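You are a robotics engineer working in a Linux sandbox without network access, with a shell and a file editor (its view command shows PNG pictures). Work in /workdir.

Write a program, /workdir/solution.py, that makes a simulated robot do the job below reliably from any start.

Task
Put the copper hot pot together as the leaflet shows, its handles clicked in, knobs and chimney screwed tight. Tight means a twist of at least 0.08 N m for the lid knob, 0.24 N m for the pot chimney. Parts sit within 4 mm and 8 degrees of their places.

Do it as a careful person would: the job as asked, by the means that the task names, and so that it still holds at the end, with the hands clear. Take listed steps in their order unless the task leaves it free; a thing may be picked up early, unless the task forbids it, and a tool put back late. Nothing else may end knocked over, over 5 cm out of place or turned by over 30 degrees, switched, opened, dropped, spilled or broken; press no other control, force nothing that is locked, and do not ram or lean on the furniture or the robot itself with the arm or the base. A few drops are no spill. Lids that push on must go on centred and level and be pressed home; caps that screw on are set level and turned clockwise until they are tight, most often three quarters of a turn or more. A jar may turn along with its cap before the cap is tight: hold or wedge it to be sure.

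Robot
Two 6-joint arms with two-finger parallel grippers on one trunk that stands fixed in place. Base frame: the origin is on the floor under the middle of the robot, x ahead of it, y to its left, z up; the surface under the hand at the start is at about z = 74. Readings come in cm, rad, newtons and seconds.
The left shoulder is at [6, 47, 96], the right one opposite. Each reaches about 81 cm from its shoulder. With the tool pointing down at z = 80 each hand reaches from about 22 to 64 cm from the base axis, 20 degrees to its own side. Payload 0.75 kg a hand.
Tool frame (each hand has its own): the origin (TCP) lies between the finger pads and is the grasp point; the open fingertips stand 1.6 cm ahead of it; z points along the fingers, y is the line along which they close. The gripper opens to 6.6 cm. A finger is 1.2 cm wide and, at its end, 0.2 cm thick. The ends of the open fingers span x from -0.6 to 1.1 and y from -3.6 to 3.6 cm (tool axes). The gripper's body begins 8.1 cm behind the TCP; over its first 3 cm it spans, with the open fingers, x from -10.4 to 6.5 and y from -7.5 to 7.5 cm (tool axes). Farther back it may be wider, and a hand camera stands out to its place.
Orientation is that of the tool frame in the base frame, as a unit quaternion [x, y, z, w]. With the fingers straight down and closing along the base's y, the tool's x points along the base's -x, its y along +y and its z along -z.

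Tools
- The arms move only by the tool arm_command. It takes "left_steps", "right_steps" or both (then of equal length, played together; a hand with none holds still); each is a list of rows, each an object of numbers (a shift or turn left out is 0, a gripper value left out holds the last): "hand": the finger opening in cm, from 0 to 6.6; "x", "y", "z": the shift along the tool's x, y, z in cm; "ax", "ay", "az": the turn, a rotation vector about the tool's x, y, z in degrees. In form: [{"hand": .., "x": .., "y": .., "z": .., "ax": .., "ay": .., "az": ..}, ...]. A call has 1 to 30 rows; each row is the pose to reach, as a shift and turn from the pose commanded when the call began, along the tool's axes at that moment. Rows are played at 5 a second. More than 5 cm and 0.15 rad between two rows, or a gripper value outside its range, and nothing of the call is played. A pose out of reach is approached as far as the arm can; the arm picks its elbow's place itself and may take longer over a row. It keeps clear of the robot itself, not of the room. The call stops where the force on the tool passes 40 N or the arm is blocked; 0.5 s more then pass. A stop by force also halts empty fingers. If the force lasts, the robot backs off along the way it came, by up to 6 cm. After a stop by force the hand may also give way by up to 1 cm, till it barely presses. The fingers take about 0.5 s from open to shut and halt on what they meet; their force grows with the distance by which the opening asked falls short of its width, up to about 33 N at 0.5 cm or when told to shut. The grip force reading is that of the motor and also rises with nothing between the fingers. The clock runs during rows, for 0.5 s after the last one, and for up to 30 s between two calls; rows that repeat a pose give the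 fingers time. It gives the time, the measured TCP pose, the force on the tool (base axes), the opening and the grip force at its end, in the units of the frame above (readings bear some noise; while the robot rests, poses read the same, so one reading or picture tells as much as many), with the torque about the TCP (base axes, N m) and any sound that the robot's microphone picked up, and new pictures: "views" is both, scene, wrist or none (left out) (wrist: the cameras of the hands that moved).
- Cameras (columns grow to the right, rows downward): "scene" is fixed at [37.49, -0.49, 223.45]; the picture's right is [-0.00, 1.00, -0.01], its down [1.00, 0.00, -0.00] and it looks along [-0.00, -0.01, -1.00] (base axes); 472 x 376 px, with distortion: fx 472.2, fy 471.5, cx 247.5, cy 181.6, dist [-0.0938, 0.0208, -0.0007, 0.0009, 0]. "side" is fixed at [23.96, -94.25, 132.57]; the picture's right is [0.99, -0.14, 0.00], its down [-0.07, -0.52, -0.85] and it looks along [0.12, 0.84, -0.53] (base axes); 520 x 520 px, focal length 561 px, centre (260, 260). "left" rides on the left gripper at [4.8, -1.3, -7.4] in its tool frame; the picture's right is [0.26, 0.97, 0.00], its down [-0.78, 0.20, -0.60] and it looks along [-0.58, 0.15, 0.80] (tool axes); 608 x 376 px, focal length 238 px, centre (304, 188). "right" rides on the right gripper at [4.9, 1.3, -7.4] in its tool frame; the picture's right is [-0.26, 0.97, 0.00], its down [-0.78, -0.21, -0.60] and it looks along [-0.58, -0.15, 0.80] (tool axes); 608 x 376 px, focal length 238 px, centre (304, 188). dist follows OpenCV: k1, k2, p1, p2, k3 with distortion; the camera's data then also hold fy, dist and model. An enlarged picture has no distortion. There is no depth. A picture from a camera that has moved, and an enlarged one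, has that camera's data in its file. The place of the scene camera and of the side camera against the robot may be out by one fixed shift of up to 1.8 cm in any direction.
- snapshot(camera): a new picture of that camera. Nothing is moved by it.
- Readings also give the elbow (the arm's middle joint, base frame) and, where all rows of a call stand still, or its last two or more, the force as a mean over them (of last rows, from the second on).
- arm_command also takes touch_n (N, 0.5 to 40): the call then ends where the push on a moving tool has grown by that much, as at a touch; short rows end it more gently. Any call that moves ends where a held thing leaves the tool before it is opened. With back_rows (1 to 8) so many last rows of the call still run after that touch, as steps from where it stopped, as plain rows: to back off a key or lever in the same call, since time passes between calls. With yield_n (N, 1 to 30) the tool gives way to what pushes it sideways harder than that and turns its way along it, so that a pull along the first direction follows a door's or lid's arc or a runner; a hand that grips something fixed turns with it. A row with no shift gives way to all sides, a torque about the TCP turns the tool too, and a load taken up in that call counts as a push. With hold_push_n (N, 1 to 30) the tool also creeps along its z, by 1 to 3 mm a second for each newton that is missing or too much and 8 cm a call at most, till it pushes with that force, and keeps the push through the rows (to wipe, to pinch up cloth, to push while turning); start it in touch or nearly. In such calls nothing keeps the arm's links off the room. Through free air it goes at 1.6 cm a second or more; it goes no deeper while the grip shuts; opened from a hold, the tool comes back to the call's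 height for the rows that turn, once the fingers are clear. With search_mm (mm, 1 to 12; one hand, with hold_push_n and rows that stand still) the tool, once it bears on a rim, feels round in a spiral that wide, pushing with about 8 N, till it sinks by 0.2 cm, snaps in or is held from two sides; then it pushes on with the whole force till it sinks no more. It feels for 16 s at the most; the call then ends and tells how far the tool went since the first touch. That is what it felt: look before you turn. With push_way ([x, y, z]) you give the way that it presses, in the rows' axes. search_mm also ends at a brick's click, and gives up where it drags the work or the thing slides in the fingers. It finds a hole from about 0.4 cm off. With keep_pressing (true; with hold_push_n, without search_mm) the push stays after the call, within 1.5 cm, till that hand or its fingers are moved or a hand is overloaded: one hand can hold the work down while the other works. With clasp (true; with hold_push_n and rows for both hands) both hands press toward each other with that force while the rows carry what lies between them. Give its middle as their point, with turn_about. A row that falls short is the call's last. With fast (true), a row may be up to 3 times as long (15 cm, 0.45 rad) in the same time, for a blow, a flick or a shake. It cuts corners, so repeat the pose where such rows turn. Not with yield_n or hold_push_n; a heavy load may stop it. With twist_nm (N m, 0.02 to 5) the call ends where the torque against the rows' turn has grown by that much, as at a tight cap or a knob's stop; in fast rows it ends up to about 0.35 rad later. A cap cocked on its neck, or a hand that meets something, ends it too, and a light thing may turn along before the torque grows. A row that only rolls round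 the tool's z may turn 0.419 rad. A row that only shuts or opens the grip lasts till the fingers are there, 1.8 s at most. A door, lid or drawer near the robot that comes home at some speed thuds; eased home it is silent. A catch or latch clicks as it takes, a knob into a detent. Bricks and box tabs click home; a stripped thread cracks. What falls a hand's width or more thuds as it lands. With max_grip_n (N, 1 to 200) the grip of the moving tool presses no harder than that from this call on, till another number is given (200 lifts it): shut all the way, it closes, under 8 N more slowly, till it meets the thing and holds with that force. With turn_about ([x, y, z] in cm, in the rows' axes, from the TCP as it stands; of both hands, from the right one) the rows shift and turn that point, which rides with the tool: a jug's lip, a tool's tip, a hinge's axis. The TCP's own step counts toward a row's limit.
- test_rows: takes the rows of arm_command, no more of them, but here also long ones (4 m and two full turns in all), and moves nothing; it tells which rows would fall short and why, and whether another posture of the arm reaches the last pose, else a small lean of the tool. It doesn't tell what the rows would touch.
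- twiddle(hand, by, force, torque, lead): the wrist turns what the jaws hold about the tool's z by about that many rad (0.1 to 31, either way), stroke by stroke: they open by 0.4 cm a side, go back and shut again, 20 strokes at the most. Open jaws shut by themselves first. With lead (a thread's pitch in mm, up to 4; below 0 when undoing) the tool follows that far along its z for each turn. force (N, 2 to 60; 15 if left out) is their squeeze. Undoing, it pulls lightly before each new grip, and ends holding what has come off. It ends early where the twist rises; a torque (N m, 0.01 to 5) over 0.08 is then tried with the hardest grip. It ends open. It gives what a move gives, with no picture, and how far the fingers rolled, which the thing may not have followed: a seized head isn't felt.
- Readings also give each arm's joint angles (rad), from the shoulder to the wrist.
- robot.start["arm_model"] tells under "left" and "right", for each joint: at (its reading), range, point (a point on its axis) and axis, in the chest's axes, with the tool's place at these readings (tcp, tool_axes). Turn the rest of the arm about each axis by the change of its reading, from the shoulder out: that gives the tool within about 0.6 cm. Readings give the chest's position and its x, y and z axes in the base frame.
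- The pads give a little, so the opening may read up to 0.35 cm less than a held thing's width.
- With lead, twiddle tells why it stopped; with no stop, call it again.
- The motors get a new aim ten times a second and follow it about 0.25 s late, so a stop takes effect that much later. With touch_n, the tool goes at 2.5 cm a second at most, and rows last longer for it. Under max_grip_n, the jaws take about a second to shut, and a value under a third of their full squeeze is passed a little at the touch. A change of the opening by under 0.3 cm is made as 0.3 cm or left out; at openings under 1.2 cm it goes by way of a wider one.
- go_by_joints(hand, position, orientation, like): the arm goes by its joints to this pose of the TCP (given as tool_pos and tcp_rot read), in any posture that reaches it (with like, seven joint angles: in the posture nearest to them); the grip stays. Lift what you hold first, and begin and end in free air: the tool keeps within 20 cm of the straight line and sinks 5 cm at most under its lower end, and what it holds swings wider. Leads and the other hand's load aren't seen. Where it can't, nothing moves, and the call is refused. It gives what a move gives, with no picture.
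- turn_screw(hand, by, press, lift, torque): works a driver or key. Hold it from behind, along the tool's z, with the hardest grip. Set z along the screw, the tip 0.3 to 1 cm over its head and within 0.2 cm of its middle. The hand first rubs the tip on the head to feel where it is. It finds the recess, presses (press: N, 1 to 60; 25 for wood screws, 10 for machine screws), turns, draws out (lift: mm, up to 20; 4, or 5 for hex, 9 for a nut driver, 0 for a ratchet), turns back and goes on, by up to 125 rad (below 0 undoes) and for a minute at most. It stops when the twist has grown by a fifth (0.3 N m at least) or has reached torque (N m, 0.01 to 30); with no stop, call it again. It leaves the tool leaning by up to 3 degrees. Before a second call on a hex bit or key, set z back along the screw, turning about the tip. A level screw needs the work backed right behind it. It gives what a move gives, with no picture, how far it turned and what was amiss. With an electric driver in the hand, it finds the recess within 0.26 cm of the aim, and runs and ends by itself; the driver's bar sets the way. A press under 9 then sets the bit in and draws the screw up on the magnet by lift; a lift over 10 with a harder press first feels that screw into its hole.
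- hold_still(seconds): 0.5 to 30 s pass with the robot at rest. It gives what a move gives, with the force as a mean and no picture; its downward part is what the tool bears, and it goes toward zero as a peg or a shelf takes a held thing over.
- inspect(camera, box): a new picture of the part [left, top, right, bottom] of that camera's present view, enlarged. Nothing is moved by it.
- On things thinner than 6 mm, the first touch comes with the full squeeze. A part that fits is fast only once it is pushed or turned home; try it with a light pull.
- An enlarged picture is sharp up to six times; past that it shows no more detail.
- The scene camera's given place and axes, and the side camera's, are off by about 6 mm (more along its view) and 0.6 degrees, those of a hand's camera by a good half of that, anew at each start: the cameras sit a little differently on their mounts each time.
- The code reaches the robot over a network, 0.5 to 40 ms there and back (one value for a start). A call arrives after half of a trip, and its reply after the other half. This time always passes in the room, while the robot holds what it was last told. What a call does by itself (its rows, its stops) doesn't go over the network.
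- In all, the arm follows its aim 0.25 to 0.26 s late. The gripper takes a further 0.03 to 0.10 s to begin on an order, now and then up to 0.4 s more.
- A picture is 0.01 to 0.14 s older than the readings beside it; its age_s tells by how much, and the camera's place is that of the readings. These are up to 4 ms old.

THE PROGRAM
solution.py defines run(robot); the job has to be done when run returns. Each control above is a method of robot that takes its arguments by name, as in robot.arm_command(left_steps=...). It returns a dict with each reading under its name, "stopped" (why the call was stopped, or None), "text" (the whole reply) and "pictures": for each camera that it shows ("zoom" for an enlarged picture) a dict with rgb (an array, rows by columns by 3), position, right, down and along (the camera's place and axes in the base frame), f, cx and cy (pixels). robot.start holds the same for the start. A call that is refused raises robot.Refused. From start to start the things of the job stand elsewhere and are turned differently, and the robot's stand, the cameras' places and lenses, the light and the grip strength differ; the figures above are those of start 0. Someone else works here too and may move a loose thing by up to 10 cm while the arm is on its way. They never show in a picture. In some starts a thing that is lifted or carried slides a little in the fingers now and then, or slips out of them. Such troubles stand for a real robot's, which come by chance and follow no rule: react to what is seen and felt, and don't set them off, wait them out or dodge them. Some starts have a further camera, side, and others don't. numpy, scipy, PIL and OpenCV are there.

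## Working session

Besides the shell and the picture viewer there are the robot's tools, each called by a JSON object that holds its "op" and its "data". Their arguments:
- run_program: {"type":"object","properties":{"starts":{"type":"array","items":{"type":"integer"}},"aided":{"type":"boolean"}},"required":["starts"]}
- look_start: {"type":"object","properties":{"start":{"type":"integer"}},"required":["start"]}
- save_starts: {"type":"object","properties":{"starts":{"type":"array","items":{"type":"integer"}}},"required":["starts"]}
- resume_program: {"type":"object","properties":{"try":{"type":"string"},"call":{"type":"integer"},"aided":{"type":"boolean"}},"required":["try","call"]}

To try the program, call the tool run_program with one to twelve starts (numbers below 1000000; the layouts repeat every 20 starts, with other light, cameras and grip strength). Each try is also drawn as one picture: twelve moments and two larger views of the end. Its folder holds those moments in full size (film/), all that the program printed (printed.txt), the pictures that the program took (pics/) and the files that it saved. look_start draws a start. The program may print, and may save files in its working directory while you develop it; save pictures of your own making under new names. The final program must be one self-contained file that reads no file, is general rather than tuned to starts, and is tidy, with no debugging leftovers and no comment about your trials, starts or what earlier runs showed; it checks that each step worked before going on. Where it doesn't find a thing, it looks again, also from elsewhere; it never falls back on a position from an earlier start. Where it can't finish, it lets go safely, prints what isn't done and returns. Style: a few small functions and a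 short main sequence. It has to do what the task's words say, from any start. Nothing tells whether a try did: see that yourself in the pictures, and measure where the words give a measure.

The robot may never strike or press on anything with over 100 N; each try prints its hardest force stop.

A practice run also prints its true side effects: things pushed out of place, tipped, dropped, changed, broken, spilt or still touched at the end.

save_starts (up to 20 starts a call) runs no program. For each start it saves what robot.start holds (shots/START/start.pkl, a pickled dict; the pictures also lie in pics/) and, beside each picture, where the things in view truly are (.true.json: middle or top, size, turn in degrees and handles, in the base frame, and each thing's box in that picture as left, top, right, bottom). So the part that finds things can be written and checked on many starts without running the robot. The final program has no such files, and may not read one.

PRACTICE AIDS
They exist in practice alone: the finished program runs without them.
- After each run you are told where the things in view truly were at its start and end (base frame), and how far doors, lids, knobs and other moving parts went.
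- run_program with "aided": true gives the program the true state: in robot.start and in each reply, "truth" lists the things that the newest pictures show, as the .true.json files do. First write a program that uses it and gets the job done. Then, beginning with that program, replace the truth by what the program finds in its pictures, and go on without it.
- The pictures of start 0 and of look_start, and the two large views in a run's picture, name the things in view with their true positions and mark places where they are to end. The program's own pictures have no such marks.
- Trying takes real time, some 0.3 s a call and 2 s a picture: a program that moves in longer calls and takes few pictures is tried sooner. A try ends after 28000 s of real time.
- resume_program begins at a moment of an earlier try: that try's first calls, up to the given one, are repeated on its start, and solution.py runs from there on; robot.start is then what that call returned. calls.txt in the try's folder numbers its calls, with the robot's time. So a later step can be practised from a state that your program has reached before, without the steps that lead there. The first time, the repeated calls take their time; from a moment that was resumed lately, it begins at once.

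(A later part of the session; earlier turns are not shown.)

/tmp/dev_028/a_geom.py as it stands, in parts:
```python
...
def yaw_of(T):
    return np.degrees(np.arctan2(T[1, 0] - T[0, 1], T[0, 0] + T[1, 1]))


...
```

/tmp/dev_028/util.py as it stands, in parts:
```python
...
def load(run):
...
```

```bash
cd /workdir && cat dev/i_steps.py dev/z_main.py dev/hooks.py dev/sub.py
```

```text
# ---------------------------------------------------------------- putting parts in

# Where a part is tried next when it has met a rim.
PECKS = .1 * np.array([(0, 0), (0, 0), (0, .7), (0, -.7), (.8, 0), (-.8, 0), (0, 1.4), (0, -1.4), (1.2, 1.2), (-1.2, -1.2),
                       (1.2, -1.2), (-1.2, 1.2)])
DOOR_TO_LEFT = 186


def cut_corner(world, divider):
    """Looks at a divider's face: above 0 if its cut corner is on the side where it is thought to be."""
    view = look(world, go_to_see(world, divider.pose, 4, 11, (90, 270)), divider)
    side = np.sign(apply(inv(divider.pose), view.camera[:3, 3])[1])
    spots = lattice([.9, 1.2, 1.5, 1.8], [.4 * side], [.2, .4, .6])
    uv = view.project(apply(divider.pose, np.r_[spots, spots * (-1, 1, 1)])).astype(np.float32)
    free, held = cv2.remap(tints(view).sum(0), uv[None], None, cv2.INTER_LINEAR).reshape(2, -1).mean(1)
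    mark('cut', score=free - held)
    return free - held


def standoff(thing):
    """How far the highest point of a part's underside is above its seat."""
    points = thing.shape.points
    return apply(thing.offset, points[points[:, 2] < .01])[:, 2].max()


def entered(thing, z=0., slack=0.):
    """Whether a part is in its seat, down to a height or to where it comes to rest."""
    part = PARTS[thing.kind]
    return (thing.base is not None and norm(thing.offset[:2, 3]) < .6
            and standoff(thing) < max(z, part.rest) + min(.8, .55 * (part.depth - part.rest)) + slack)


def at_home(thing):
    return norm(thing.offset[:2, 3]) < .4 and standoff(thing) < .45 and tilt_of(thing.offset) < 6


def line_up(world, arm, thing, goal, point=(0, 0, 0)):
    """Brings a point of a held part to where goal(), a pose for the part, has it."""
    for tries in (3, 3, 2):
        if norm(gap_between(thing.pose, goal()) * LEVER) > 3:
            raise Mishap(f"the {thing.kind} is far off its way")
        arm.reach(tool_for(thing, goal()), apply(thing.local, point), .05, 4., tries)
        look(world, arm, about=None if thing.kind == "lid" else apply(thing.pose, point))
        if norm((apply(goal(), point) - apply(thing.pose, point))[:2]) < .07:
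            break


def lower_in(world, arm, thing):
    """Brings a held part over its seat and lowers it; where it meets a rim, it is lifted and tried again."""
    part, over = PARTS[thing.kind], lambda shift, z: thing.goal @ at(*shift, z)
    loose = [thing.base] * (thing.base is not world.pot)

    def sinks(shift, z, slack):
        arm.move(tool_for(thing, over(shift, z)), speed=3.)
        return entered(thing, z, slack)

    travel(world, arm, tool_for(thing, over(part.aside, part.depth + (3.5 if any(part.aside) else 2))))
    look(world, arm, world.pot, thing)
    for base in loose:
        world.blur(base, flat(.2))
        look(world, arm, base, about=focus(base))
    arm.reach(tool_for(thing, over(part.aside, part.depth + .9)), thing.local[:3, 3], .15, 6., 2)
    for peck, shift in enumerate(PECKS):
        look(world, arm, thing, *loose, about=focus(thing))
        line_up(world, arm, thing, lambda: over(shift, part.depth + .35))
        down = all(sinks(shift, z, .04 * peck) for z in [*np.arange(part.depth - .7, part.rest + .3, -1.6), part.rest - .25])
        look(world, arm, about=focus(thing))
        mark('peck', down=down, height=standoff(thing), off=thing.offset[:3, 3])
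        if down:
            return
        arm.move(at(z=part.depth + .5 - thing.offset[2, 3]) @ arm.pose, speed=4.)
        world.blur(thing, (.03, .01, .03, .2, 1, .3), arm.pose @ PAD)
        world.blur(thing.base, flat(.1 if loose else .02))
    raise Mishap(f"the {thing.kind} does not go in")


def slide_in(world, arm, pan):
    """Slides the ash pan in. It barely fits between its rails, so it enters rolled, with one edge between them;
    that edge is laid against its rail, and then the other one comes down. Its nose is down so that its handle
    clears the tray's rim."""
    pot, corner, door = world.pot, at(2.2, 8), lambda: apply(pot.pose, (0, -7, 1.5))

    def before(back, rise, side=0., roll=0.):
        dip = pose(turn=(-min(3.5, .6 * back + .5), 0, 0)) @ pose(turn=(0, roll, 0))
        return pan.goal @ at(side, -back, rise) @ corner @ dip @ inv(corner)

    def advances(back, *way):
        arm.move(tool_for(pan, before(back, *way)), speed=2.5)
        world.blur(pan, (.03, .01, .03, .1, .5, .7), arm.pose @ PAD)
        world.blur(pot, flat(.05, .4))
        if back > 5:
            look(world, arm, pot, pan, about=door())
        mark('slid', off=pan.offset[:3, 3], corner=apply(pan.offset, (2.2, 8, 0)), turn=turn_of(pan.offset))
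        return -pan.offset[1, 3] < max(back, 0) + .4

    if norm(pan.offset[:3, 3] * (8, 1, 4)) > 11:
        travel(world, arm, tool_for(pan, before(17, 2.5)))
        look(world, arm, pot, pan)
        arm.reach(tool_for(pan, before(12.6, 1, -.3, 9)), within=.15, speed=5., tries=2)
        look(world, arm, pot, pan, about=door())
    for side, roll in ((-.3, 9), (-.3, 9), (-.4, 10), (-.2, 8), (-.3, 11), (-.3, 7.5)):
        arm.move(tool_for(pan, before(10.4, .3, side, roll)), speed=3.)
        line_up(world, arm, pan, lambda: before(10.2, .1, side, roll), corner[:3, 3])
        steps = [(8.8, 0, side, roll), (7.8, -.05, side, roll), (7.8, -.1, .3, roll), (7.6, -.15, .3, -1), (5.5, 0), (3, 0), (1, 0), (-.35, 0)]
        if all(advances(*step) for step in steps):
            return
    raise Mishap("the pan does not go in")


def press_home(world, handle):
    """Presses on a handle's bar with both fingertips, harder and harder, till it clicks."""
    touches = np.array([hand_pose((0, 0, 5.25), heading, pitch) @ at(-.3, 0, -2) for pitch in (0, 8, 16) for heading in (90, 270)])
    arm, touch, _ = best_arm(world, handle, (handle.pose[None], touches))
    travel(world, arm, at(z=3) @ handle.goal @ touch)
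    look(world, arm, handle)
    arm.reach(at(z=1) @ handle.goal @ touch, within=.15, tries=2, hand=1.5)
    look(world, arm, handle, about=apply(handle.pose, (0, 0, 4)))
    arm.reach(at(z=.7) @ handle.goal @ touch, speed=4., tries=3)
    arm.move(at(z=-.1) @ handle.goal @ touch, speed=2.)
    for force, shift in lattice([7, 10, 13, 16, 20], [0, .3, -.3]):
        height = (arm.pose @ inv(touch) - handle.goal)[2, 3]
        if arm.clicked or height < -.7:
            break
        arm.move(handle.goal @ at(shift, 0, height - .2) @ touch, speed=1., push=(0, 0, -force))
        mark('press', force=force, shift=shift, off=(inv(handle.goal) @ arm.pose @ inv(touch))[:3, 3], clicked=arm.clicked)
    arm.move(at(z=4) @ arm.pose, speed=6.)
    arm.grip(6.6)
    if not arm.clicked:
        raise Mishap("the handle does not click in")
    return arm


def tightens(arm, least):
    """Turns a gripped part by short steps till the wrist is at its end, or it takes well over the least torque."""
    felt = [0]
    while arm.rolled < 2.6:
        felt.append(arm.roll(.04 if felt[-1] > least else .25))
        if felt[-2] > least and felt[-1] > least + .04:
            mark('tight', felt=np.array(felt[-4:]))
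            return True
    mark('stroke', to=max(felt))
    return False


def screw(world, arm, thing):
    """Runs a part down its thread, stroke by stroke, with a light push."""
    part, (least, height) = PARTS[thing.kind], THREADS[thing.kind]
    world.hand_over(thing, thing.base, thing.goal @ at(z=np.clip(thing.offset[2, 3], 0, part.rest)), flat(.05, 1))
    for _ in range(8):
        arm.play(arm.at_ease()[None], 1)
        arm.grip(opening(thing.kind), rest=3)
        arm.roll(-2.8 - arm.rolled)
        world.blur(world.pot, flat(.05, .5))
        world.blur(thing.base, flat(.05))
        world.blur(thing, (0, 0, part.rest / 3, 0, 0, 0))
        look(world, arm, thing, about=focus(thing))
        drift = apply(thing.pose, (0, 0, height)) - apply(arm.pose, PAD[:3, 3])
        if norm(drift * (1, 1, .5)) > .15:
            arm.reach(pose(drift) @ arm.pose, speed=3., within=.15, tries=3)
        arm.grip(0, rest=5, force=22.)
        if not holds(arm, thing):
            raise Mishap(f"the fingers miss the {thing.kind}")
        arm.move(at(z=-.4 * part.rest) @ arm.pose, speed=2., push=(0, 0, -2))
        if tightens(arm, least):
            return
    raise Mishap(f"the {thing.kind} does not get tight")


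def free_seats(world, kind):
    """The seats for a kind of part that are still empty, each as (what it is on, where)."""
    pot = world.pot
    seats = {"pan": [(pot, at(0, -4.4, .6))], "grate": [(pot, at(z=8.48))], "charcoal": [(pot, at(z=8.97))],
             "divider": [(pot, at(yaw=yaw) @ at(6.55, 0, 5.95)) for yaw in (45, 135, 225, 315)],
             "handle": [(pot, at(x, 0, 9.72, 90)) for x in (11.43, -11.43)],
             "lid": [(pot, at(z=11.48, yaw=yaw)) for yaw in (0, 180)],
             "knob": [(stud, at(z=1.68)) for stud in world.all("stud")], "chimney": [(pot, at(z=13.4))],
             "pipe": [(world.all("chimney")[0], at(z=6.33))], "cap": [(world.all("pipe")[0], at(z=4.23))]}[kind]
    taken = [apply(thing.pose, PARTS[kind].point) for thing in world.all(kind) if thing.placed]
    return [(base, seat) for base, seat in seats if all(norm(apply(base.pose @ seat, PARTS[kind].point) - p) > 3 for p in taken)]


def best_seat(world, arm, thing):
    """The cost, grip and seat that suit an arm best."""
    kind, plans = thing.kind, []
    turns = {"pan": [0], "divider": [0], "lid": [0], "handle": [0, 180]}.get(kind, ROUND)
    holds = inv(thing.local)[None] if thing.carrier is arm else grips(kind)
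    for base, seat in free_seats(world, kind):
        cost, hold, goal = choose(world, arm, thing, np.array([base.pose @ seat @ at(yaw=turn) for turn in turns]), holds)
        plans.append((cost, hold, base, inv(base.pose) @ goal))
    mark('plan', kind=kind, cost=np.array([plan[0] for plan in plans]))
    return min(plans, key=lambda plan: plan[0])


def nearest_arm(world, thing):
    return min(world.arms, key=lambda arm: norm(thing.pose[:2, 3] - arm.shoulder[:2]) * (thing.carrier is not arm))


def fetch(world, arm, thing):
    """Turns the pot, or the part, till an arm can bring the part in, and picks it up."""
    kind, pot = thing.kind, world.pot
    if kind == "pan":
        move_pot(world, DOOR_TO_LEFT)
    if kind == "divider" and thing.home is None and cut_corner(world, thing) < 0:
        world.flip(thing)
    cost, hold, base, seat = best_seat(world, arm, thing)
    if kind == "pan" and cost > 20:
        _, hold, goal = choose(world, arm, thing, at(*thing.pose[:3, 3], yaw_of(pot.pose))[None], grips(kind))
        take(world, arm, thing, hold)
        lift(world, arm, thing)
        put_down(world, arm, thing, goal)
        cost, hold, base, seat = best_seat(world, arm, thing)
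    elif cost > 3 and kind not in ("pan", "pipe", "cap"):
        out = apply(base.pose @ seat, PARTS[kind].point)[:2] - pot.pose[:2, 3]
        home = arm.shoulder[:2] - pot.pose[:2, 3]
        turn = wrap(np.degrees(np.arctan2(home[1], home[0]) - np.arctan2(out[1], out[0])))
        move_pot(world, yaw_of(pot.pose) + turn * (norm(out) > 2) - 45 * np.sign(turn) * (kind == "divider"))
        cost, hold, base, seat = best_seat(world, arm, thing)
    park(world, world.other(arm))
    inside = thing.carrier is pot
    take(world, arm, thing, hold)
    if not (inside and kind == "pan"):
        lift(world, arm, thing)


def bring_in(world, thing):
    """Brings a part into its seat, from wherever it is."""
    arm = nearest_arm(world, thing)
    if thing.carrier is not arm:
        fetch(world, arm, thing)
    elif norm(work_place(world) - world.pot.pose[:3, 3]) > 3:
        move_pot(world, yaw_of(world.pot.pose))
        park(world, world.other(arm))
    _, _, thing.base, thing.seat = best_seat(world, arm, thing)
    (slide_in if thing.kind == "pan" else lower_in)(world, arm, thing)


def screw_home(world, thing):
    """Screws a part tight. A hand that holds it at a slant cannot turn it, and gives way to a better grip."""
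    arm = thing.carrier
    if arm in world.arms and tilt_of(arm.pose) < 174:
        let_go(world, arm, thing, thing.base, thing.goal @ at(z=PARTS[thing.kind].rest))
    if thing.carrier is not arm or arm not in world.arms:
        arm, hold, _ = best_arm(world, thing, (thing.pose[None], grips(thing.kind, [0])))
        take(world, arm, thing, hold)
    screw(world, arm, thing)
    return arm


def install(world, thing):
    """Brings a part to its seat and home, from whatever state it is in."""
    if not (thing.kind in ("handle", *THREADS) and entered(thing, slack=.2)):
        bring_in(world, thing)
    arm = screw_home(world, thing) if thing.kind in THREADS else thing.carrier
    if arm in world.arms:
        let_go(world, arm, thing, thing.base, thing.goal)
    if thing.kind == "handle" and not (world.left.clicked or world.right.clicked):
        arm = press_home(world, thing)
    look(world, arm, thing, about=focus(thing))
    mark('placed', kind=thing.kind, off=thing.offset[:3, 3], turn=turn_of(thing.offset))
    if not at_home(thing):
        raise Mishap(f"the {thing.kind} does not sit right")
    thing.placed = True


# ---------------------------------------------------------------- trouble

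def back_off(world, arm):
    """Brings a hand away from whatever it was at; it keeps only a part that it still holds."""
    thing = held_by(world, arm)
    if thing and thing is world.pot:
        let_go(world, arm, thing, None, upright(thing.pose, TABLE))
    elif thing and holds(arm, thing):
        return
    elif thing and thing.base and norm(thing.offset[:3, 3] * (1, 1, .3)) < 1.5:
        world.hand_over(thing, thing.base, thing.goal @ at(z=PARTS[thing.kind].rest), ASKEW[0])
    elif thing:
        world.hand_over(thing, None, upright(thing.pose, TRAY), flat(1, 5))
    if arm.gap < 6.4:
        arm.grip(min(6.6, arm.gap + 1.2), rest=3)
        arm.move(arm.pose @ BACK, speed=6.)
        arm.grip(6.6)


def recover(world, thing):
    """Clears the view and finds the pot and a part afresh."""
    for arm in world.arms:
        back_off(world, arm)
        park(world, arm)
    find_again(world, world.pot)
    if thing and thing.carrier not in (*world.arms, *world.family(world.pot)):
        find_again(world, thing)
        if thing.home is not None:
            size_up(world, thing)


def persist(world, step, thing=None, tries=5):
    """Does a step, and begins it anew after a mishap."""
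    for attempt in range(tries):
        try:
            if attempt:
                recover(world, thing)
            return step(world, thing) if thing else step(world)
        except Mishap as mishap:
            print(f"trouble: {mishap}")
            mark('MISHAP', what=str(mishap))
    raise Mishap("it was tried several times")


def withdraw(world, arm):
    """Frees a hand, putting back what it still holds, and takes it away."""
    for _ in range(3):
        try:
            back_off(world, arm)
            if thing := held_by(world, arm):
                put_down(world, arm, thing, thing.home)
            return park(world, arm)
        except Mishap as mishap:
            print(f"trouble: {mishap}")


# ---------------------------------------------------------------- the job

ORDER = ["pan", "grate", "charcoal"] + ["divider"] * 4 + ["handle"] * 2 + ["lid"] * 2 + ["knob"] * 2 + ["chimney", "pipe", "cap"]


def prepare(world):
    """Takes the hands out of the scene camera's sight, and finds out how all things stand."""
    for arm in world.arms:
        arm.swing_to(arm.postures(parking_place(arm)[None])[0][0])
    survey(world)
    for arm in world.arms:
        calibrate(world, arm)
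    find_the_rest(world)
    persist(world, find_door)


def next_part(world, kind):
    return min((thing for thing in world.all(kind) if not thing.placed), key=lambda thing: thing.pose[0, 3])


def run(robot):
    world = resumed(robot)
    to_do = list(ORDER[sum(t.placed for t in world.things):] if world else ORDER)
    try:
        if not world:
            world = World(robot)
            prepare(world)
        while to_do:
            checkpoint(world, len(ORDER) - len(to_do))
            persist(world, install, next_part(world, to_do[0]))
            to_do.pop(0)
    except Mishap as mishap:
        print(f"given up: {mishap}")
    for arm in world.arms:
        withdraw(world, arm)
    print(f"not done: {', '.join(to_do)}" if to_do else "the hot pot is put together")


# ================================================================ DEV HOOKS
import pickle as _pk, time as _tm, traceback as _tb, sys as _sys, io as _io
np.set_printoptions(precision=2, suppress=True, linewidth=170)
cv2.setNumThreads(1)
LOG = []
NCALL = [0]
def mark(tag, **k):
    LOG.append(dict(name='mark', tag=tag, n=NCALL[0], **k))
class Spy:
    def __init__(s, robot):
        s._r = robot; s.start = robot.start; s.Refused = robot.Refused; s.last = r = robot.start; s.key = r['t'], [r['left_tool_pos'], r['right_tool_pos']]
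        LOG.append(dict(name='start', tag='', reply=_pack(robot.start), n=0))
    def __getattr__(s, name):
        def f(**k):
            who = []; fr = _sys._getframe(1)
            while fr and fr.f_code.co_name != 'run':
                who.append(fr.f_code.co_name); fr = fr.f_back
            r = getattr(s._r, name)(**k); NCALL[0] += 1; s.last = r
            if 't' in r and 'left_tool_pos' in r: s.key = r['t'], [r['left_tool_pos'], r['right_tool_pos']]
            LOG.append(dict(name=name, tag='', args=k, reply=_pack(r), n=NCALL[0], wall=_tm.time(), cpu=_tm.process_time(), who=who[::-1]))
            return r
        return f
def _pack(r):
    r = dict(r)
    if r.get('pictures'):
        r['pictures'] = {c: {**p, 'rgb': None} for c, p in r['pictures'].items()}
    return r
class _P(_pk.Pickler):
    def persistent_id(s, o):
        if isinstance(o, Spy): return 'robot'
        if isinstance(o, type) and o.__name__ in ('World', 'Arm', 'Thing', 'Shape'): return 'class ' + o.__name__
        if isinstance(o, Shape):
            for k, v in SHAPES.items():
                if v is o: return 'shape ' + k
            return 'none'
def _dumps(world):
    b = _io.BytesIO(); _P(b).dump(world); return b.getvalue()
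def _loads(data, robot):
    class U(_pk.Unpickler):
        def persistent_load(s, k):
            return robot if k == 'robot' else None if k == 'none' else globals()[k[6:]] if k[:5] == 'class' else SHAPES[k[6:]]
    return U(_io.BytesIO(data)).load()
def checkpoint(world, name):
    world.robot.hold_still(seconds=.5); mark('checkpoint', label=name)
    open(f'world_{name}.pkl', 'wb').write(_pk.dumps((_dumps(world), None, NCALL[0], *world.robot.key)))
def resumed(robot):
    import glob
    if robot.start['t'] < 1: return None
    for path in sorted(glob.glob('/workdir/runs/*/world_*.pkl'))[::-1]:
        key = _pk.load(open(path, 'rb'))[3:]
        if key and abs(key[0] - robot.start['t']) < .6 and np.allclose(key[1], [robot.start['left_tool_pos'], robot.start['right_tool_pos']], atol=.1):
            return restore(robot, path)
    raise RuntimeError('no checkpoint')
def restore(robot, path):
    data, scene, n = _pk.load(open(path, 'rb'))[:3]; world = _loads(data, robot); NCALL[0] = n
    for a in world.arms: a.clockwise = np.sign(a.axes[5] @ a.home[:3, 2])
    if not world.all('stud'):
        for lid in world.all('lid'):
            stud = world.add(Thing('stud', at(0, -6.46), lid), flat(.02))
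            for k in world.all('knob'):
                if k.carrier is lid: k.carrier, k.local = stud, inv(stud.local) @ k.local
    for t in world.all('stud'):
        if t.local[2,3]<.05: t.local=t.local@at(z=.1)
    for t in world.things: t.seat, t.base, t.home = getattr(t, 'seat', None), getattr(t, 'base', None), getattr(t, 'home', None)
    return world
_refine = World.refine
def _logged_refine(world, view, things, sought=(), reaches=(6, 3, 3)):
    before = [t.pose for t in world.things]; arms = [a.pose for a in world.arms]
    out = _refine(world, view, things, sought, reaches)
    mark('refine', camera=view.camera, side=getattr(view.eye.carrier, 'side', 'scene'), before=before, arms0=arms, arms=[a.pose for a in world.arms], gaps=[a.gap for a in world.arms],
         things=[(t.kind, t.pose, getattr(t.carrier, 'side', getattr(t.carrier, 'kind', None)), out.get(t)) for t in world.things], sought=[s[0].kind for s in sought],
         fingers=[v for t, v in out.items() if t.kind == 'fingers'])
    return out
World.refine = _logged_refine
_follow = Arm.follow
def _logged_follow(arm, path, speed, *a, **k):
    goal = arm.true_chain(path[-1])[0][0]; start = arm.pose
    try:
        return _follow(arm, path, speed, *a, **k)
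    finally:
        mark('follow', side=arm.side, start=start, goal=goal, got=arm.pose, q=arm.q, want=path[-1])
Arm.follow = _logged_follow
_run = run
def run(robot):
    try:
        _run(Spy(robot))
    except BaseException:
        print(_tb.format_exc()[-700:])
    finally:
        _pk.dump(LOG, open('log.pkl', 'wb'))
def sub(f,*pairs):
    s=open('/workdir/dev/'+f).read()
    for a,b in zip(pairs[::2],pairs[1::2]):
        assert s.count(a)==1,(f,a,s.count(a)); s=s.replace(a,b)
    open('/workdir/dev/'+f,'w').write(s)
def cut(f,a,b,new):
    s=open('/workdir/dev/'+f).read(); assert s.count(a)==1,(f,a); i=s.index(a); j=s.index(b,i+1) if b else len(s)
    open('/workdir/dev/'+f,'w').write(s[:i]+new+s[j:])
```

```bash
cd /workdir && cat dev/l1.py dev/fol.py dev/see.py dev/pecks.py | head -120; python3 dev/brief.py 032_start130 | cut -c1-1500
```

```text
import sys
sys.path.insert(0,'/workdir/dev')
from util import *
run,a,b=sys.argv[1],int(sys.argv[2]),int(sys.argv[3]); L=pickle.load(open(f'/workdir/runs/{run}/log.pkl','rb'))
for l in L:
    if l['name']=='arm_command' and a<=l['n']<=b:
        r=l['reply']; s='left' if 'left_steps' in l['args'] else 'right'; p=np.array(r[s+'_tool_pos']); o=''
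        for name in sys.argv[4:]:
            ts=[t for t in r.get('truth') or [] if name in t['name']]
            if ts: t=min(ts,key=lambda t:norm(np.array(t['centre'])-p)); o+=' | %s %.1f %.1f z%.1f y%.0f t%d'%(name[:4],*t['centre'][:2],t['foot_top_z'][0],t['yaw'],t['tilt'])
        who=[w for w in l['who'] if w not in('follow','_logged_follow','play','call','move')][-2:]
        print(l['n'],'/'.join(w[:6] for w in who),p,'q6 %.2f Tz %.2f g%.2f %.0fN'%(r[s+'_joint angles'][6],r[s+'_torque'][2],r[s+'_finger_gap'],r[s+'_finger_force'])+o,(r['stopped'] or '')[:50])
"""python3 dev/fol.py RUN a b: moves (goal, miss in mm and deg, joint miss in mrad) and what the looks changed"""
import sys
sys.path.insert(0,'/workdir/dev')
from util import *
run,a,b=sys.argv[1],int(sys.argv[2]),int(sys.argv[3]); L=pickle.load(open(f'/workdir/runs/{run}/log.pkl','rb'))
f=lambda v,n=1:' '.join(f'%5.{n}f'%x for x in v)
for l in L:
    if l['name']!='mark': mv=l
    if not a<=l['n']<=b: continue
    if l['tag']=='follow':
        g=gap_between(l['goal'],l['got']); who=[w for w in mv['who'] if w not in('follow','_logged_follow','play','call','move')][-2:]
        print(l['n'],'/'.join(w[:6] for w in who),f(l['goal'][:3,3],2),'| miss',f(10*g[:3]),f(np.degrees(g[3:])),'| dq',f((l['q']-l['want'])*1000,0))
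    if l['tag']=='refine' and l['side']!='scene':
        k=int(l['side']=='right'); i=[i for i,t in enumerate(l['things']) if t[0]=='pot'][0]; T=l['things'][i][1]
        print(l['n'],'look: arm',f(10*(l['arms'][k]-l['arms0'][k])[:3,3]),'pot',f(10*(T-l['before'][i])[:3,3]),'at',f(T[:3,3],2),'tilt %.1f'%tilt_of(T))
"""python3 dev/see.py RUN cols scale call... : pictures with the fitted outlines (-call: plain)"""
import sys
sys.path.insert(0,'/workdir/dev')
from util import *
def view_of(L,n):
    l=[l for l in L if l['n']==n and l['name'] in('snapshot','inspect')][0]; p=list(l['reply']['pictures'].values())[0]
    m=[m for m in L if m['n']==n and m['tag']=='refine']; m=m[-1] if m else None
    return View(p,Thing('camera',m['camera'] if m else camera_of(p))),m
if __name__=='__main__':
    ims=[]; run=None
    for a in sys.argv[3:]:
        if '_' in a: run=a; L=load(run); continue
        crop=None
        if ':' in a: a,crop=a.split(':'); crop=list(map(int,crop.split(',')))
        n=int(a); v,m=view_of(L,abs(n)); sc=float(sys.argv[2]); th=[]
        if m and n>0:
            th=[(SHAPES[k],T) for k,T,c,ag in m['things']]
            if m['side']!='scene': k=int(m['side']=='right'); th.append((Shape(*finger_pieces(m['gaps'][k])),m['arms'][k]))
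        im=overlay(v,th,sc,spacing=5,text=f'{run} {n}')
        ims.append(im.crop([int(c*sc) for c in crop]) if crop else im)
    mont(ims,'/workdir/pics/m.png',int(sys.argv[1]),1)
"""python3 dev/pecks.py RUN a b name : pecks with the truth in the pot's frame"""
import sys
sys.path.insert(0,'/workdir/dev')
from util import *
run,a,b,name=sys.argv[1],int(sys.argv[2]),int(sys.argv[3]),sys.argv[4]; L=pickle.load(open(f'/workdir/runs/{run}/log.pkl','rb')); last=None; ref=None
for l in L:
    if l['name']=='arm_command': last=l
    if l['name'] in('inspect','snapshot'): pic=l
    if l['tag']=='refine': ref=l
    if l['tag'] in('peck','placed') and a<=l['n']<=b:
        s='left' if 'left_steps' in last['args'] else 'right'; p=np.array(last['reply'][s+'_tool_pos']); tr=(pic['reply'].get('truth') or [])+(last['reply'].get('truth') or [])
        pot=[t for t in tr if 'hot pot' in t['name']]; ts=[t for t in tr if name in t['name']]; o=''
        if pot and ts:
            P=at(*pot[0]['centre'][:2],74,pot[0]['yaw']); t=min(ts,key=lambda t:norm(np.array(t['centre'])-p))
            o=f"true {apply(inv(P),t['centre'])[:2]} z{np.array(t['foot_top_z'])-74} yaw {wrap(t['yaw']-pot[0]['yaw']):.0f} t{t['tilt']} potT{pot[0]['tilt']}"
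        kind=[v for k,v in NAMES.items() if name in k][0]; P=[T for k,T,c,g in ref['things'] if k=='pot'][0]
        k,T,c,g=min([x for x in ref['things'] if x[0]==kind],key=lambda x:norm(x[1][:3,3]+x[1][:3,:3]@SHAPES[kind].middle-p))
        E=inv(P)@T
        print(l['n'],l['tag'],'%.2f'%l.get('height',0),'est',apply(E,SHAPES[kind].middle)[:2],'z%.2f'%E[2,3],'yaw%.1f'%yaw_of(E),'tilt',turn_of(inv(at(yaw=yaw_of(E)))@E)[:2],'ag %.2f'%(g or 0),'|',o)
032_start130 
 k0@18 t51 POT pan 0.4 -0.2 0.1 /0d 
 k1@79 t130 peck+(0.19) grate 0.9 0.3 -0.8 /0d 
 k2@120 t184 peck+(0.07) charcoal 0.9 1.5 0.7 /0d 
 k3@157 t227 peck+(0.32) divider -0.4 0.3 -0.1 /0d 
 k4@196 t276 peck+(0.14) divider 1.1 0.6 -0.3 /0d 
 k5@232 t321 peck+(0.14) divider 0.1 -0.4 -0.1 /0d 
 k6@265 t367 POT peck+(-0.05) divider 1.1 -0.2 -0.4 /0d 
 k7@340 t464 !!351 the left arm stopped: stopped in row 6 (left hand): the held thing lef!! again pot 0.48 by -0.2 -0.1 again handle 0.64 by -1.7 -1.4 stance 0.27 0.23 z-0.0 t0 !!362 the handle does not stand!! again pot 0.48 by 0.0 0.0 again handle 0.74 by 0.0 -0.0 stance 0.26 0.19 z0.0 t0 !!369 the handle does not stand!! again pot 0.46 by 0.1 -0.1 again handle 0.40 by -0.7 2.1 stance 0.68 0.64 z-0.0 t0 peck+(0.07) snap@411 10.0N0.0 handle 0.0 0.2 0.1 /0d 
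 k8@415 t580 POT !!428 the fingers closed to 6.55 cm on the pot!! !!429 the right arm stopped: stopped in row 5 (right hand): the held thing l!! again pot 0.45 by -0.1 -0.3 again handle 0.74 by -2.1 -1.3 POT !!472 the handle is not where it should be!! again pot 0.47 by 0.2 -0.1 again handle 0.71 by 0.6 -0.1 !!479 the handle is not where it should be!! again pot 0.47 by -0.0 0.0 again handle 0.73 by -0.5 0.1 !!484 the handle is not where it should be!!
```

```bash
cd /workdir && python3 - <<'E'
import sys
sys.path.insert(0,'dev')
from util import *
L=pickle.load(open('runs/032_start130/log.pkl','rb'))
for l in L:
    if 348<=l['n']<=490 and l['name'] in('inspect','snapshot'):
        tr=l['reply'].get('truth') or []
        hs=[t for t in tr if 'handle' in t['name']]
        print(l['n'],l['args'].get('camera'),'/'.join(w[:8] for w in l['who'][-4:-1]),[(np.round(t['centre'],1).tolist(),round(t['yaw']),t['tilt']) for t in hs])
    if 348<=l['n']<=490 and l['tag']=='refine':
        print('    est',[(np.round(T[:3,3],1).tolist(),round(yaw_of(T)),None if g is None else round(g,2)) for k,T,c,g in l['things'] if k=='handle'])
E
```

```text
357 scene find_aga/views_of/overhead [([47.1, 44.5, 77.3], -90, 0), ([56.0, 44.5, 77.3], -90, 0)]
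    est [([55.8, 44.9, 74.4], 1, None), ([46.9, 44.7, 74.4], 0, None)]
358 scene find_aga/views_of/overhead [([47.1, 44.5, 77.3], -90, 0), ([56.0, 44.5, 77.3], -90, 0)]
    est [([55.8, 44.9, 74.4], 1, np.float32(0.63)), ([45.1, 43.3, 74.4], -76, np.float32(0.08))]
360 left recover/size_up/hand_vie [([47.1, 44.5, 77.3], -90, 0), ([56.0, 44.5, 77.3], -90, 0)]
    est [([55.9, 44.9, 74.5], 1, np.float32(0.51)), ([45.2, 43.3, 74.4], -77, None)]
362 left recover/size_up/hand_vie [([47.1, 44.5, 77.3], -90, 0), ([56.0, 44.5, 77.3], -90, 0)]
    est [([55.9, 44.9, 74.4], 1, None), ([45.2, 43.3, 74.4], -77, None)]
364 scene find_aga/views_of/overhead [([47.1, 44.5, 77.3], -90, 0), ([56.0, 44.5, 77.3], -90, 0)]
    est [([55.9, 44.9, 74.4], 1, None), ([45.1, 43.3, 75.1], -76, None)]
365 scene find_aga/views_of/overhead [([47.1, 44.5, 77.3], -90, 0), ([56.0, 44.5, 77.3], -90, 0)]
    est [([55.9, 44.9, 74.4], 1, np.float32(0.61)), ([45.2, 43.4, 74.4], -74, np.float32(0.03))]
367 left recover/size_up/hand_vie [([47.1, 44.5, 77.3], -90, 0), ([56.0, 44.5, 77.3], -90, 0)]
    est [([55.9, 44.9, 74.4], 1, np.float32(0.49)), ([45.2, 43.4, 74.4], -74, None)]
369 left recover/size_up/hand_vie [([47.1, 44.5, 77.3], -90, 0), ([56.0, 44.5, 77.3], -90, 0)]
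    est [([55.9, 44.9, 74.4], 1, np.float32(0.5)), ([45.2, 43.3, 74.4], -74, None)]
371 scene find_aga/views_of/overhead [([47.1, 44.5, 77.3], -90, 0), ([56.0, 44.5, 77.3], -90, 0)]
    est [([55.9, 44.9, 74.4], 1, None), ([45.2, 43.4, 75.1], -74, None)]
372 scene find_aga/views_of/overhead [([47.1, 44.5, 77.3], -90, 0), ([56.0, 44.5, 77.3], -90, 0)]
    est [([55.9, 44.9, 74.4], 1, np.float32(0.62)), ([47.1, 44.6, 74.4], -1, np.float32(0.64))]
374 left recover/size_up/hand_vie [([47.1, 44.5, 77.3], -90, 0), ([56.0, 44.5, 77.3], -90, 0)]
    est [([55.9, 44.9, 74.4], 1, None), ([47.1, 44.6, 74.4], -1, None)]
376 left recover/size_up/hand_vie [([47.1, 44.5, 77.3], -90, 0), ([56.0, 44.5, 77.3], -90, 0)]
    est [([55.9, 44.9, 74.4], 1, np.float32(0.57)), ([47.0, 44.6, 74.4], -1, None)]
378 left take/look/hand_vie [([47.1, 44.5, 77.3], -90, 0), ([56.0, 44.5, 77.3], -90, 0)]
    est [([55.9, 44.9, 74.4], 1, np.float32(0.53)), ([46.9, 44.8, 74.4], 0, np.float32(0.69))]
380 left take/look/hand_vie [([47.1, 44.5, 77.3], -90, 0), ([56.0, 44.5, 77.3], -90, 0)]
    est [([55.9, 44.9, 74.4], 1, np.float32(0.52)), ([46.9, 44.8, 74.4], 0, np.float32(0.66))]
385 left lift/look/hand_vie [([47.1, 44.4, 80.1], -90, 0), ([56.0, 44.5, 77.3], -90, 0)]
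    est [([55.9, 44.9, 74.4], 1, np.float32(0.91)), ([46.9, 44.8, 77.3], 0, np.float32(0.58))]
388 left lower_in/look/hand_vie [([40.7, 6.1, 89.9], -125, 0), ([56.0, 44.5, 77.3], -90, 0)]
    est [([55.9, 44.9, 74.5], 1, None), ([40.8, 6.5, 87.1], -34, np.float32(0.41))]
390 left lower_in/look/hand_vie [([40.8, 6.2, 88.6], -124, 1), ([56.0, 44.5, 77.3], -90, 0)]
    est [([55.9, 44.9, 74.5], 1, None), ([40.9, 6.6, 85.8], -34, np.float32(0.53))]
394 left line_up/look/hand_vie [([40.7, 6.0, 88.0], -124, 1), ([56.0, 44.5, 77.3], -90, 0)]
    est [([55.9, 44.9, 74.5], 1, None), ([40.8, 6.4, 85.2], -34, np.float32(0.58))]
397 left lower_in/look/hand_vie [([40.7, 6.1, 86.6], -124, 1), ([56.0, 44.5, 77.3], -90, 0)]
    est [([55.9, 44.9, 74.5], 1, None), ([40.9, 6.4, 83.7], -34, np.float32(0.49))]
403 left press_ho/look/hand_vie [([40.7, 6.0, 86.6], -124, 0), ([56.0, 44.5, 77.3], -90, 0)]
    est [([55.9, 44.8, 74.5], 1, None), ([40.9, 6.4, 83.6], -34, np.float32(0.55))]
405 left press_ho/look/hand_vie [([40.7, 6.0, 86.6], -124, 0), ([56.0, 44.5, 77.3], -90, 0)]
    est [([55.9, 44.8, 74.5], 1, None), ([40.9, 6.4, 83.7], -34, np.float32(0.58))]
414 left install/look/hand_vie [([40.7, 6.0, 86.5], -124, 0), ([56.0, 44.5, 77.3], -90, 0)]
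    est [([55.9, 44.8, 74.5], 1, None), ([40.9, 6.4, 83.7], -34, np.float32(0.64))]
419 right take/look/hand_vie [([40.7, 6.0, 86.5], -124, 0), ([56.0, 44.5, 77.3], -90, 0)]
    est [([55.9, 44.9, 74.5], 1, None), ([40.9, 6.5, 83.7], -35, np.float32(0.54))]
422 right take/look/hand_vie [([40.7, 6.0, 86.5], -124, 0), ([56.0, 44.5, 77.3], -90, 0)]
    est [([55.9, 44.9, 74.5], 1, None), ([40.9, 6.5, 83.7], -35, None)]
435 scene find_aga/views_of/overhead [([40.7, 5.9, 86.5], -124, 0), ([56.0, 44.5, 77.3], -90, 0)]
    est [([55.9, 44.9, 74.5], 1, None), ([40.9, 6.3, 83.7], -34, np.float32(0.78))]
436 scene find_aga/views_of/overhead [([40.7, 5.9, 86.5], -124, 0), ([56.0, 44.5, 77.3], -90, 0)]
    est [([54.0, 43.4, 74.4], -84, np.float32(0.1)), ([40.9, 6.3, 83.7], -34, None)]
439 right take/look/hand_vie [([40.7, 5.9, 86.5], -124, 0), ([56.0, 44.5, 77.3], -90, 0)]
    est [([54.0, 43.4, 74.4], -84, None), ([40.9, 6.4, 83.7], -34, np.float32(0.55))]
441 right take/look/hand_vie [([40.7, 5.9, 86.5], -124, 0), ([56.0, 44.5, 77.3], -90, 0)]
    est [([54.0, 43.4, 74.4], -84, None), ([40.9, 6.4, 83.7], -34, None)]
457 right move_pot/slide_po/hand_vie [([43.8, -9.9, 86.5], 143, 0), ([56.0, 44.5, 77.3], -90, 0)]
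    est [([54.0, 43.4, 74.4], -84, None), ([44.3, -9.5, 83.7], -127, np.float32(0.48))]
463 right move_pot/slide_po/hand_vie [([39.6, -12.6, 86.5], 119, 1), ([56.0, 44.5, 77.3], -90, 0)]
    est [([54.0, 43.4, 74.4], -84, None), ([40.0, -12.3, 83.7], -151, np.float32(0.38))]
468 right slide_po/look/hand_vie [([39.6, -12.5, 86.5], 119, 0), ([56.0, 44.5, 77.3], -90, 0)]
    est [([54.0, 43.4, 74.4], -84, None), ([40.0, -12.1, 83.7], -151, np.float32(0.39))]
472 left take/look/hand_vie [([39.6, -12.5, 86.5], 119, 0), ([56.0, 44.5, 77.3], -90, 0)]
475 scene find_aga/views_of/overhead [([39.6, -12.5, 86.5], 119, 0), ([56.0, 44.5, 77.3], -90, 0)]
    est [([54.0, 43.4, 74.4], -84, None), ([40.0, -12.3, 83.7], -151, np.float32(0.47))]
476 scene find_aga/views_of/overhead [([39.6, -12.5, 86.5], 119, 0), ([56.0, 44.5, 77.3], -90, 0)]
    est [([54.1, 42.6, 74.4], -85, np.float32(0.19)), ([40.0, -12.3, 83.7], -151, None)]
479 left take/look/hand_vie [([39.6, -12.5, 86.5], 119, 0), ([56.0, 44.5, 77.3], -90, 0)]
481 scene find_aga/views_of/overhead [([39.6, -12.5, 86.5], 119, 0), ([56.0, 44.5, 77.3], -90, 0)]
    est [([54.1, 42.6, 74.4], -85, None), ([40.0, -12.3, 83.7], -152, np.float32(0.49))]
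482 scene find_aga/views_of/overhead [([39.6, -12.5, 86.5], 119, 0), ([56.0, 44.5, 77.3], -90, 0)]
    est [([54.1, 42.9, 74.4], -81, np.float32(0.21)), ([40.0, -12.3, 83.7], -152, None)]
484 left take/look/hand_vie [([39.6, -12.5, 86.5], 119, 0), ([56.0, 44.5, 77.3], -90, 0)]
```

```bash
cd /workdir && python3 dev/see.py 2 1.3 032_start130 -358 358 -436 -372
```

```text
(no output)
```

View /workdir/pics/m.png

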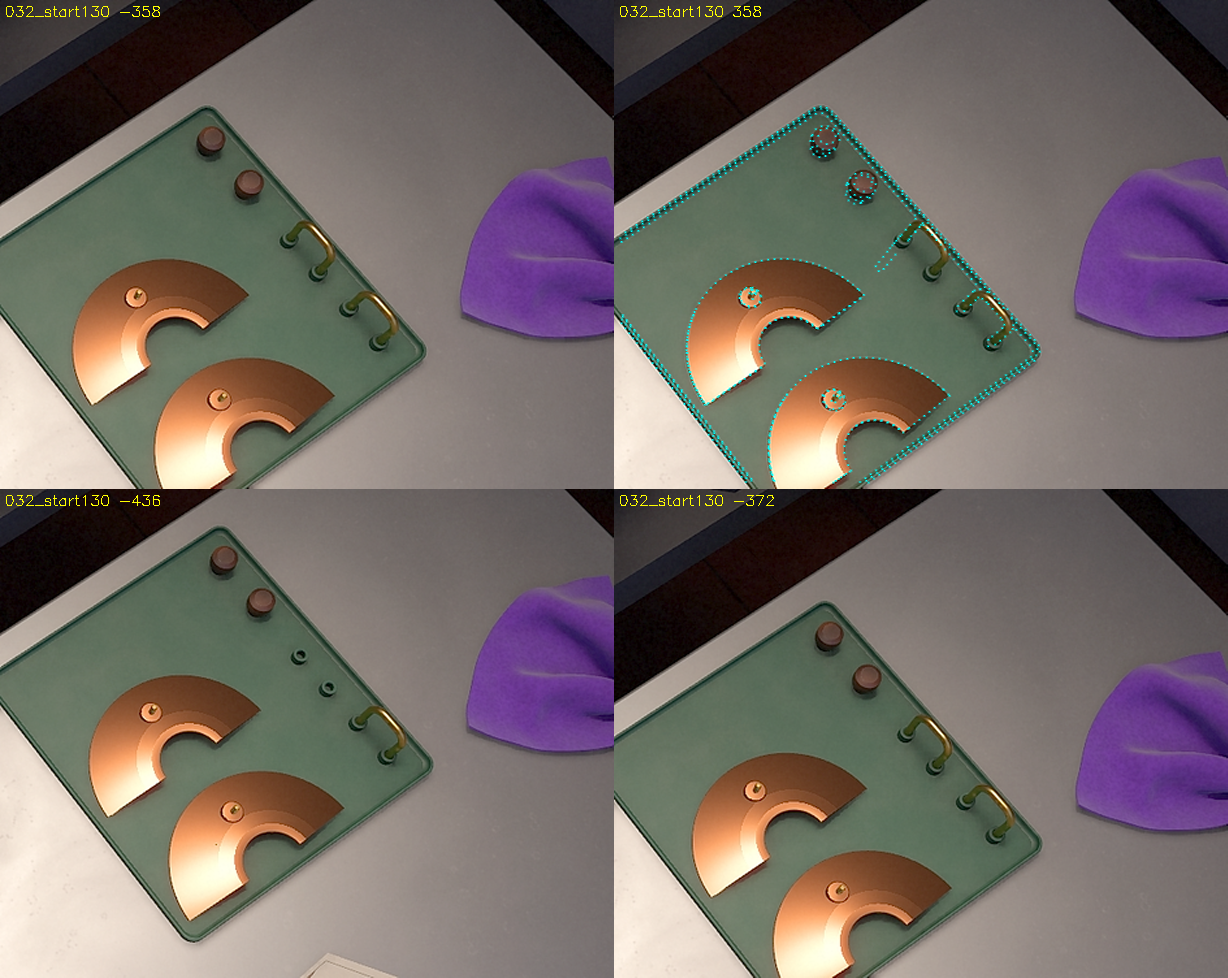

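```bash
cd /workdir && python3 dev/l1.py 032_start130 417 434 "hot pot" | cut -c1-230; python3 dev/fol.py 032_start130 417 430 | cut -c1-200; echo; python3 dev/l1.py 032_start122 1150 1175 pipe | cut -c1-200
```

```text
417 take/travel [35.48 -4.38 93.92] q6 -1.46 Tz -0.05 g6.58 0N | hot  34.2 -3.4 z74.0 y56 t0 
418 take/travel [35.51 -4.35 92.67] q6 -1.47 Tz 0.04 g6.58 0N | hot  34.2 -3.4 z74.0 y56 t0 
420 take/reach [35.12 -3.99 90.57] q6 -1.46 Tz 0.04 g6.58 0N | hot  34.2 -3.4 z74.0 y56 t0 
421 take/reach [35.19 -4.19 90.39] q6 -1.46 Tz 0.04 g6.58 0N | hot  34.2 -3.4 z74.0 y56 t0 
423 take/reach [35.19 -4.22 90.42] q6 -1.46 Tz -0.02 g6.58 0N | hot  34.2 -3.4 z74.0 y56 t0 
424 take/reach [35.13 -4.27 90.52] q6 -1.46 Tz 0.02 g6.58 0N | hot  34.2 -3.4 z74.0 y56 t0 
425 take/reach [34.89 -3.73 88.41] q6 -1.46 Tz 0.10 g6.60 1N | hot  34.2 -3.4 z74.0 y56 t0 
426 take/reach [34.87 -3.72 88.4 ] q6 -1.46 Tz -0.01 g6.60 1N | hot  34.2 -3.4 z74.0 y56 t0 
427 take/reach [34.87 -3.72 88.4 ] q6 -1.46 Tz 0.00 g6.60 1N | hot  34.2 -3.4 z74.0 y56 t0 
428 take/grip [34.85 -3.72 88.41] q6 -1.46 Tz -0.08 g6.55 28N | hot  34.2 -3.4 z74.0 y56 t0 
429 park/travel [34.92 -3.39 94.1 ] q6 -1.44 Tz 0.05 g0.00 22N | hot  34.3 -3.6 z74.0 y56 t0 stopped in row 5 (right hand): the held thing left
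430 back_o/grip [34.92 -3.39 94.1 ] q6 -1.44 Tz 0.01 g1.20 0N | hot  34.3 -3.6 z74.0 y56 t0 
431 recove/back_o [35.24 -3.77 97.38] q6 -1.43 Tz -0.01 g1.20 0N | hot  34.3 -3.6 z74.0 y56 t0 
432 back_o/grip [35.28 -3.75 97.61] q6 -1.43 Tz -0.04 g6.60 0N | hot  34.3 -3.6 z74.0 y56 t0 
434 park/travel [ 11.91 -27.68 105.05] q6 -0.34 Tz 0.04 g6.60 0N | hot  34.3 -3.6 z74.0 y56 t0 
417 take/travel 34.95 -3.58 94.71 | miss   1.0   1.8  -5.8  -0.4  -0.0   0.2 | dq     2    16    -8    -4    -2    -2
418 take/travel 34.95 -3.58 92.96 | miss   1.5   2.1  -0.8   0.1  -0.4   0.3 | dq     1     7   -10    -3    -2    -3
419 look: arm   0.3  -0.8   0.0 pot  -0.1   0.4   0.1 at 34.49 -3.08 73.96 tilt 0.2
420 take/reach 34.78 -3.37 91.38 | miss  -0.5   2.9  -6.0  -0.3   0.1   0.5 | dq     5    18   -11    -1    -1    -3
421 take/reach 34.78 -3.37 91.38 | miss   0.3   0.9  -7.9  -0.5   0.2   0.1 | dq     2    17    -4    -2    -4    -0
422 look: arm   0.2  -0.3   0.3 pot  -0.0  -0.0  -0.1 at 34.49 -3.08 73.95 tilt 0.2
423 take/reach 34.78 -3.37 91.37 | miss   0.5   0.3  -7.2  -0.5   0.2   0.3 | dq     1    16    -3    -2    -3    -4
424 take/reach 34.78 -3.37 91.37 | miss  -0.1  -0.2  -6.3  -0.7   0.4   0.3 | dq     1    15    -6    -2     5    -4
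425 take/reach 34.56 -3.13 89.00 | miss  -0.2   2.8  -3.6  -0.6   0.1   0.4 | dq     5    19   -22    -5    12     1
426 take/reach 34.56 -3.13 89.00 | miss  -0.4   2.9  -3.6  -0.3  -0.0   0.4 | dq     5    16   -17    -4     5     0
427 take/reach 34.56 -3.13 89.00 | miss  -0.4   2.9  -3.6  -0.3  -0.0   0.4 | dq     5    16   -17    -4     5     0
429 park/travel 34.50 -2.84 94.70 | miss   0.1   3.2  -3.6  -0.3  -0.1   0.2 | dq     5    16   -16    -5     3     2

1150 tighte/roll [ 31.24 -13.53  93.54] q6 1.89 Tz 0.22 g5.07 17N | pipe 55.3 -33.2 z74.4 y-87 t0 
1151 tighte/roll [ 31.3  -13.59  93.55] q6 2.12 Tz 0.45 g5.07 18N | pipe 55.3 -33.2 z74.4 y-87 t0 
1152 tighte/roll [ 31.31 -13.61  93.54] q6 2.16 Tz 0.49 g5.07 18N | pipe 55.3 -33.2 z74.4 y-87 t0 
1153 instal/let_go [ 31.32 -13.61  93.55] q6 2.16 Tz -0.20 g5.07 18N | pipe 55.3 -33.2 z74.4 y-87 t0 
1154 let_go/grip [ 31.32 -13.62  93.53] q6 2.14 Tz -0.01 g6.05 0N | pipe 55.3 -33.2 z74.4 y-87 t0 
1155 instal/let_go [ 31.37 -13.89  97.54] q6 2.13 Tz -0.05 g6.05 0N | pipe 55.3 -33.2 z74.4 y-87 t0 
1156 let_go/grip [ 31.45 -13.82  97.72] q6 2.13 Tz -0.03 g6.56 0N | pipe 55.3 -33.2 z74.4 y-87 t0 
1159 take/travel [ 31.42 -13.85  99.16] q6 2.12 Tz 0.00 g6.56 0N | pipe 55.3 -33.2 z74.4 y-87 t0 
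1160 take/travel [ 55.42 -32.9   84.08] q6 0.78 Tz -0.08 g6.56 0N | pipe 55.3 -33.2 z74.4 y-87 t0 
1161 take/travel [ 55.52 -32.87  83.46] q6 0.78 Tz -0.03 g6.56 0N | pipe 55.3 -33.2 z74.4 y-87 t0 
1163 take/reach [ 55.42 -32.73  81.28] q6 0.78 Tz -0.09 g6.56 0N | pipe 55.3 -33.2 z74.4 y-87 t0 
1164 take/reach [ 55.41 -32.72  81.31] q6 0.78 Tz -0.03 g6.56 0N | pipe 55.3 -33.2 z74.4 y-87 t0 
1166 take/reach [ 55.36 -32.8   81.42] q6 0.77 Tz 0.02 g6.56 0N | pipe 55.3 -33.2 z74.4 y-87 t0 
1167 take/reach [ 55.4  -32.83  81.46] q6 0.77 Tz -0.02 g6.56 0N | pipe 55.3 -33.2 z74.4 y-87 t0 
1168 take/reach [ 55.56 -32.78  79.16] q6 0.76 Tz 0.06 g6.56 0N | pipe 55.3 -33.2 z74.4 y-87 t0 
1169 take/reach [ 55.53 -32.82  79.18] q6 0.76 Tz 0.06 g6.56 0N | pipe 55.3 -33.2 z74.4 y-87 t0 
1170 take/reach [ 55.59 -32.8   79.19] q6 0.76 Tz -0.02 g6.56 0N | pipe 55.3 -33.2 z74.4 y-87 t0 
1171 park/travel [ 55.87 -32.68  83.44] q6 0.76 Tz 0.01 g6.56 0N | pipe 55.3 -33.2 z74.4 y-87 t0 
1172 park/travel [ 11.45 -27.06 105.46] q6 -0.28 Tz 0.05 g6.56 0N | pipe 55.3 -33.2 z74.4 y-87 t0 
1173 park/travel [ 11.36 -26.98 105.4 ] q6 -0.28 Tz 0.05 g6.56 0N | pipe 55.3 -33.2 z74.4 y-87 t0 
```

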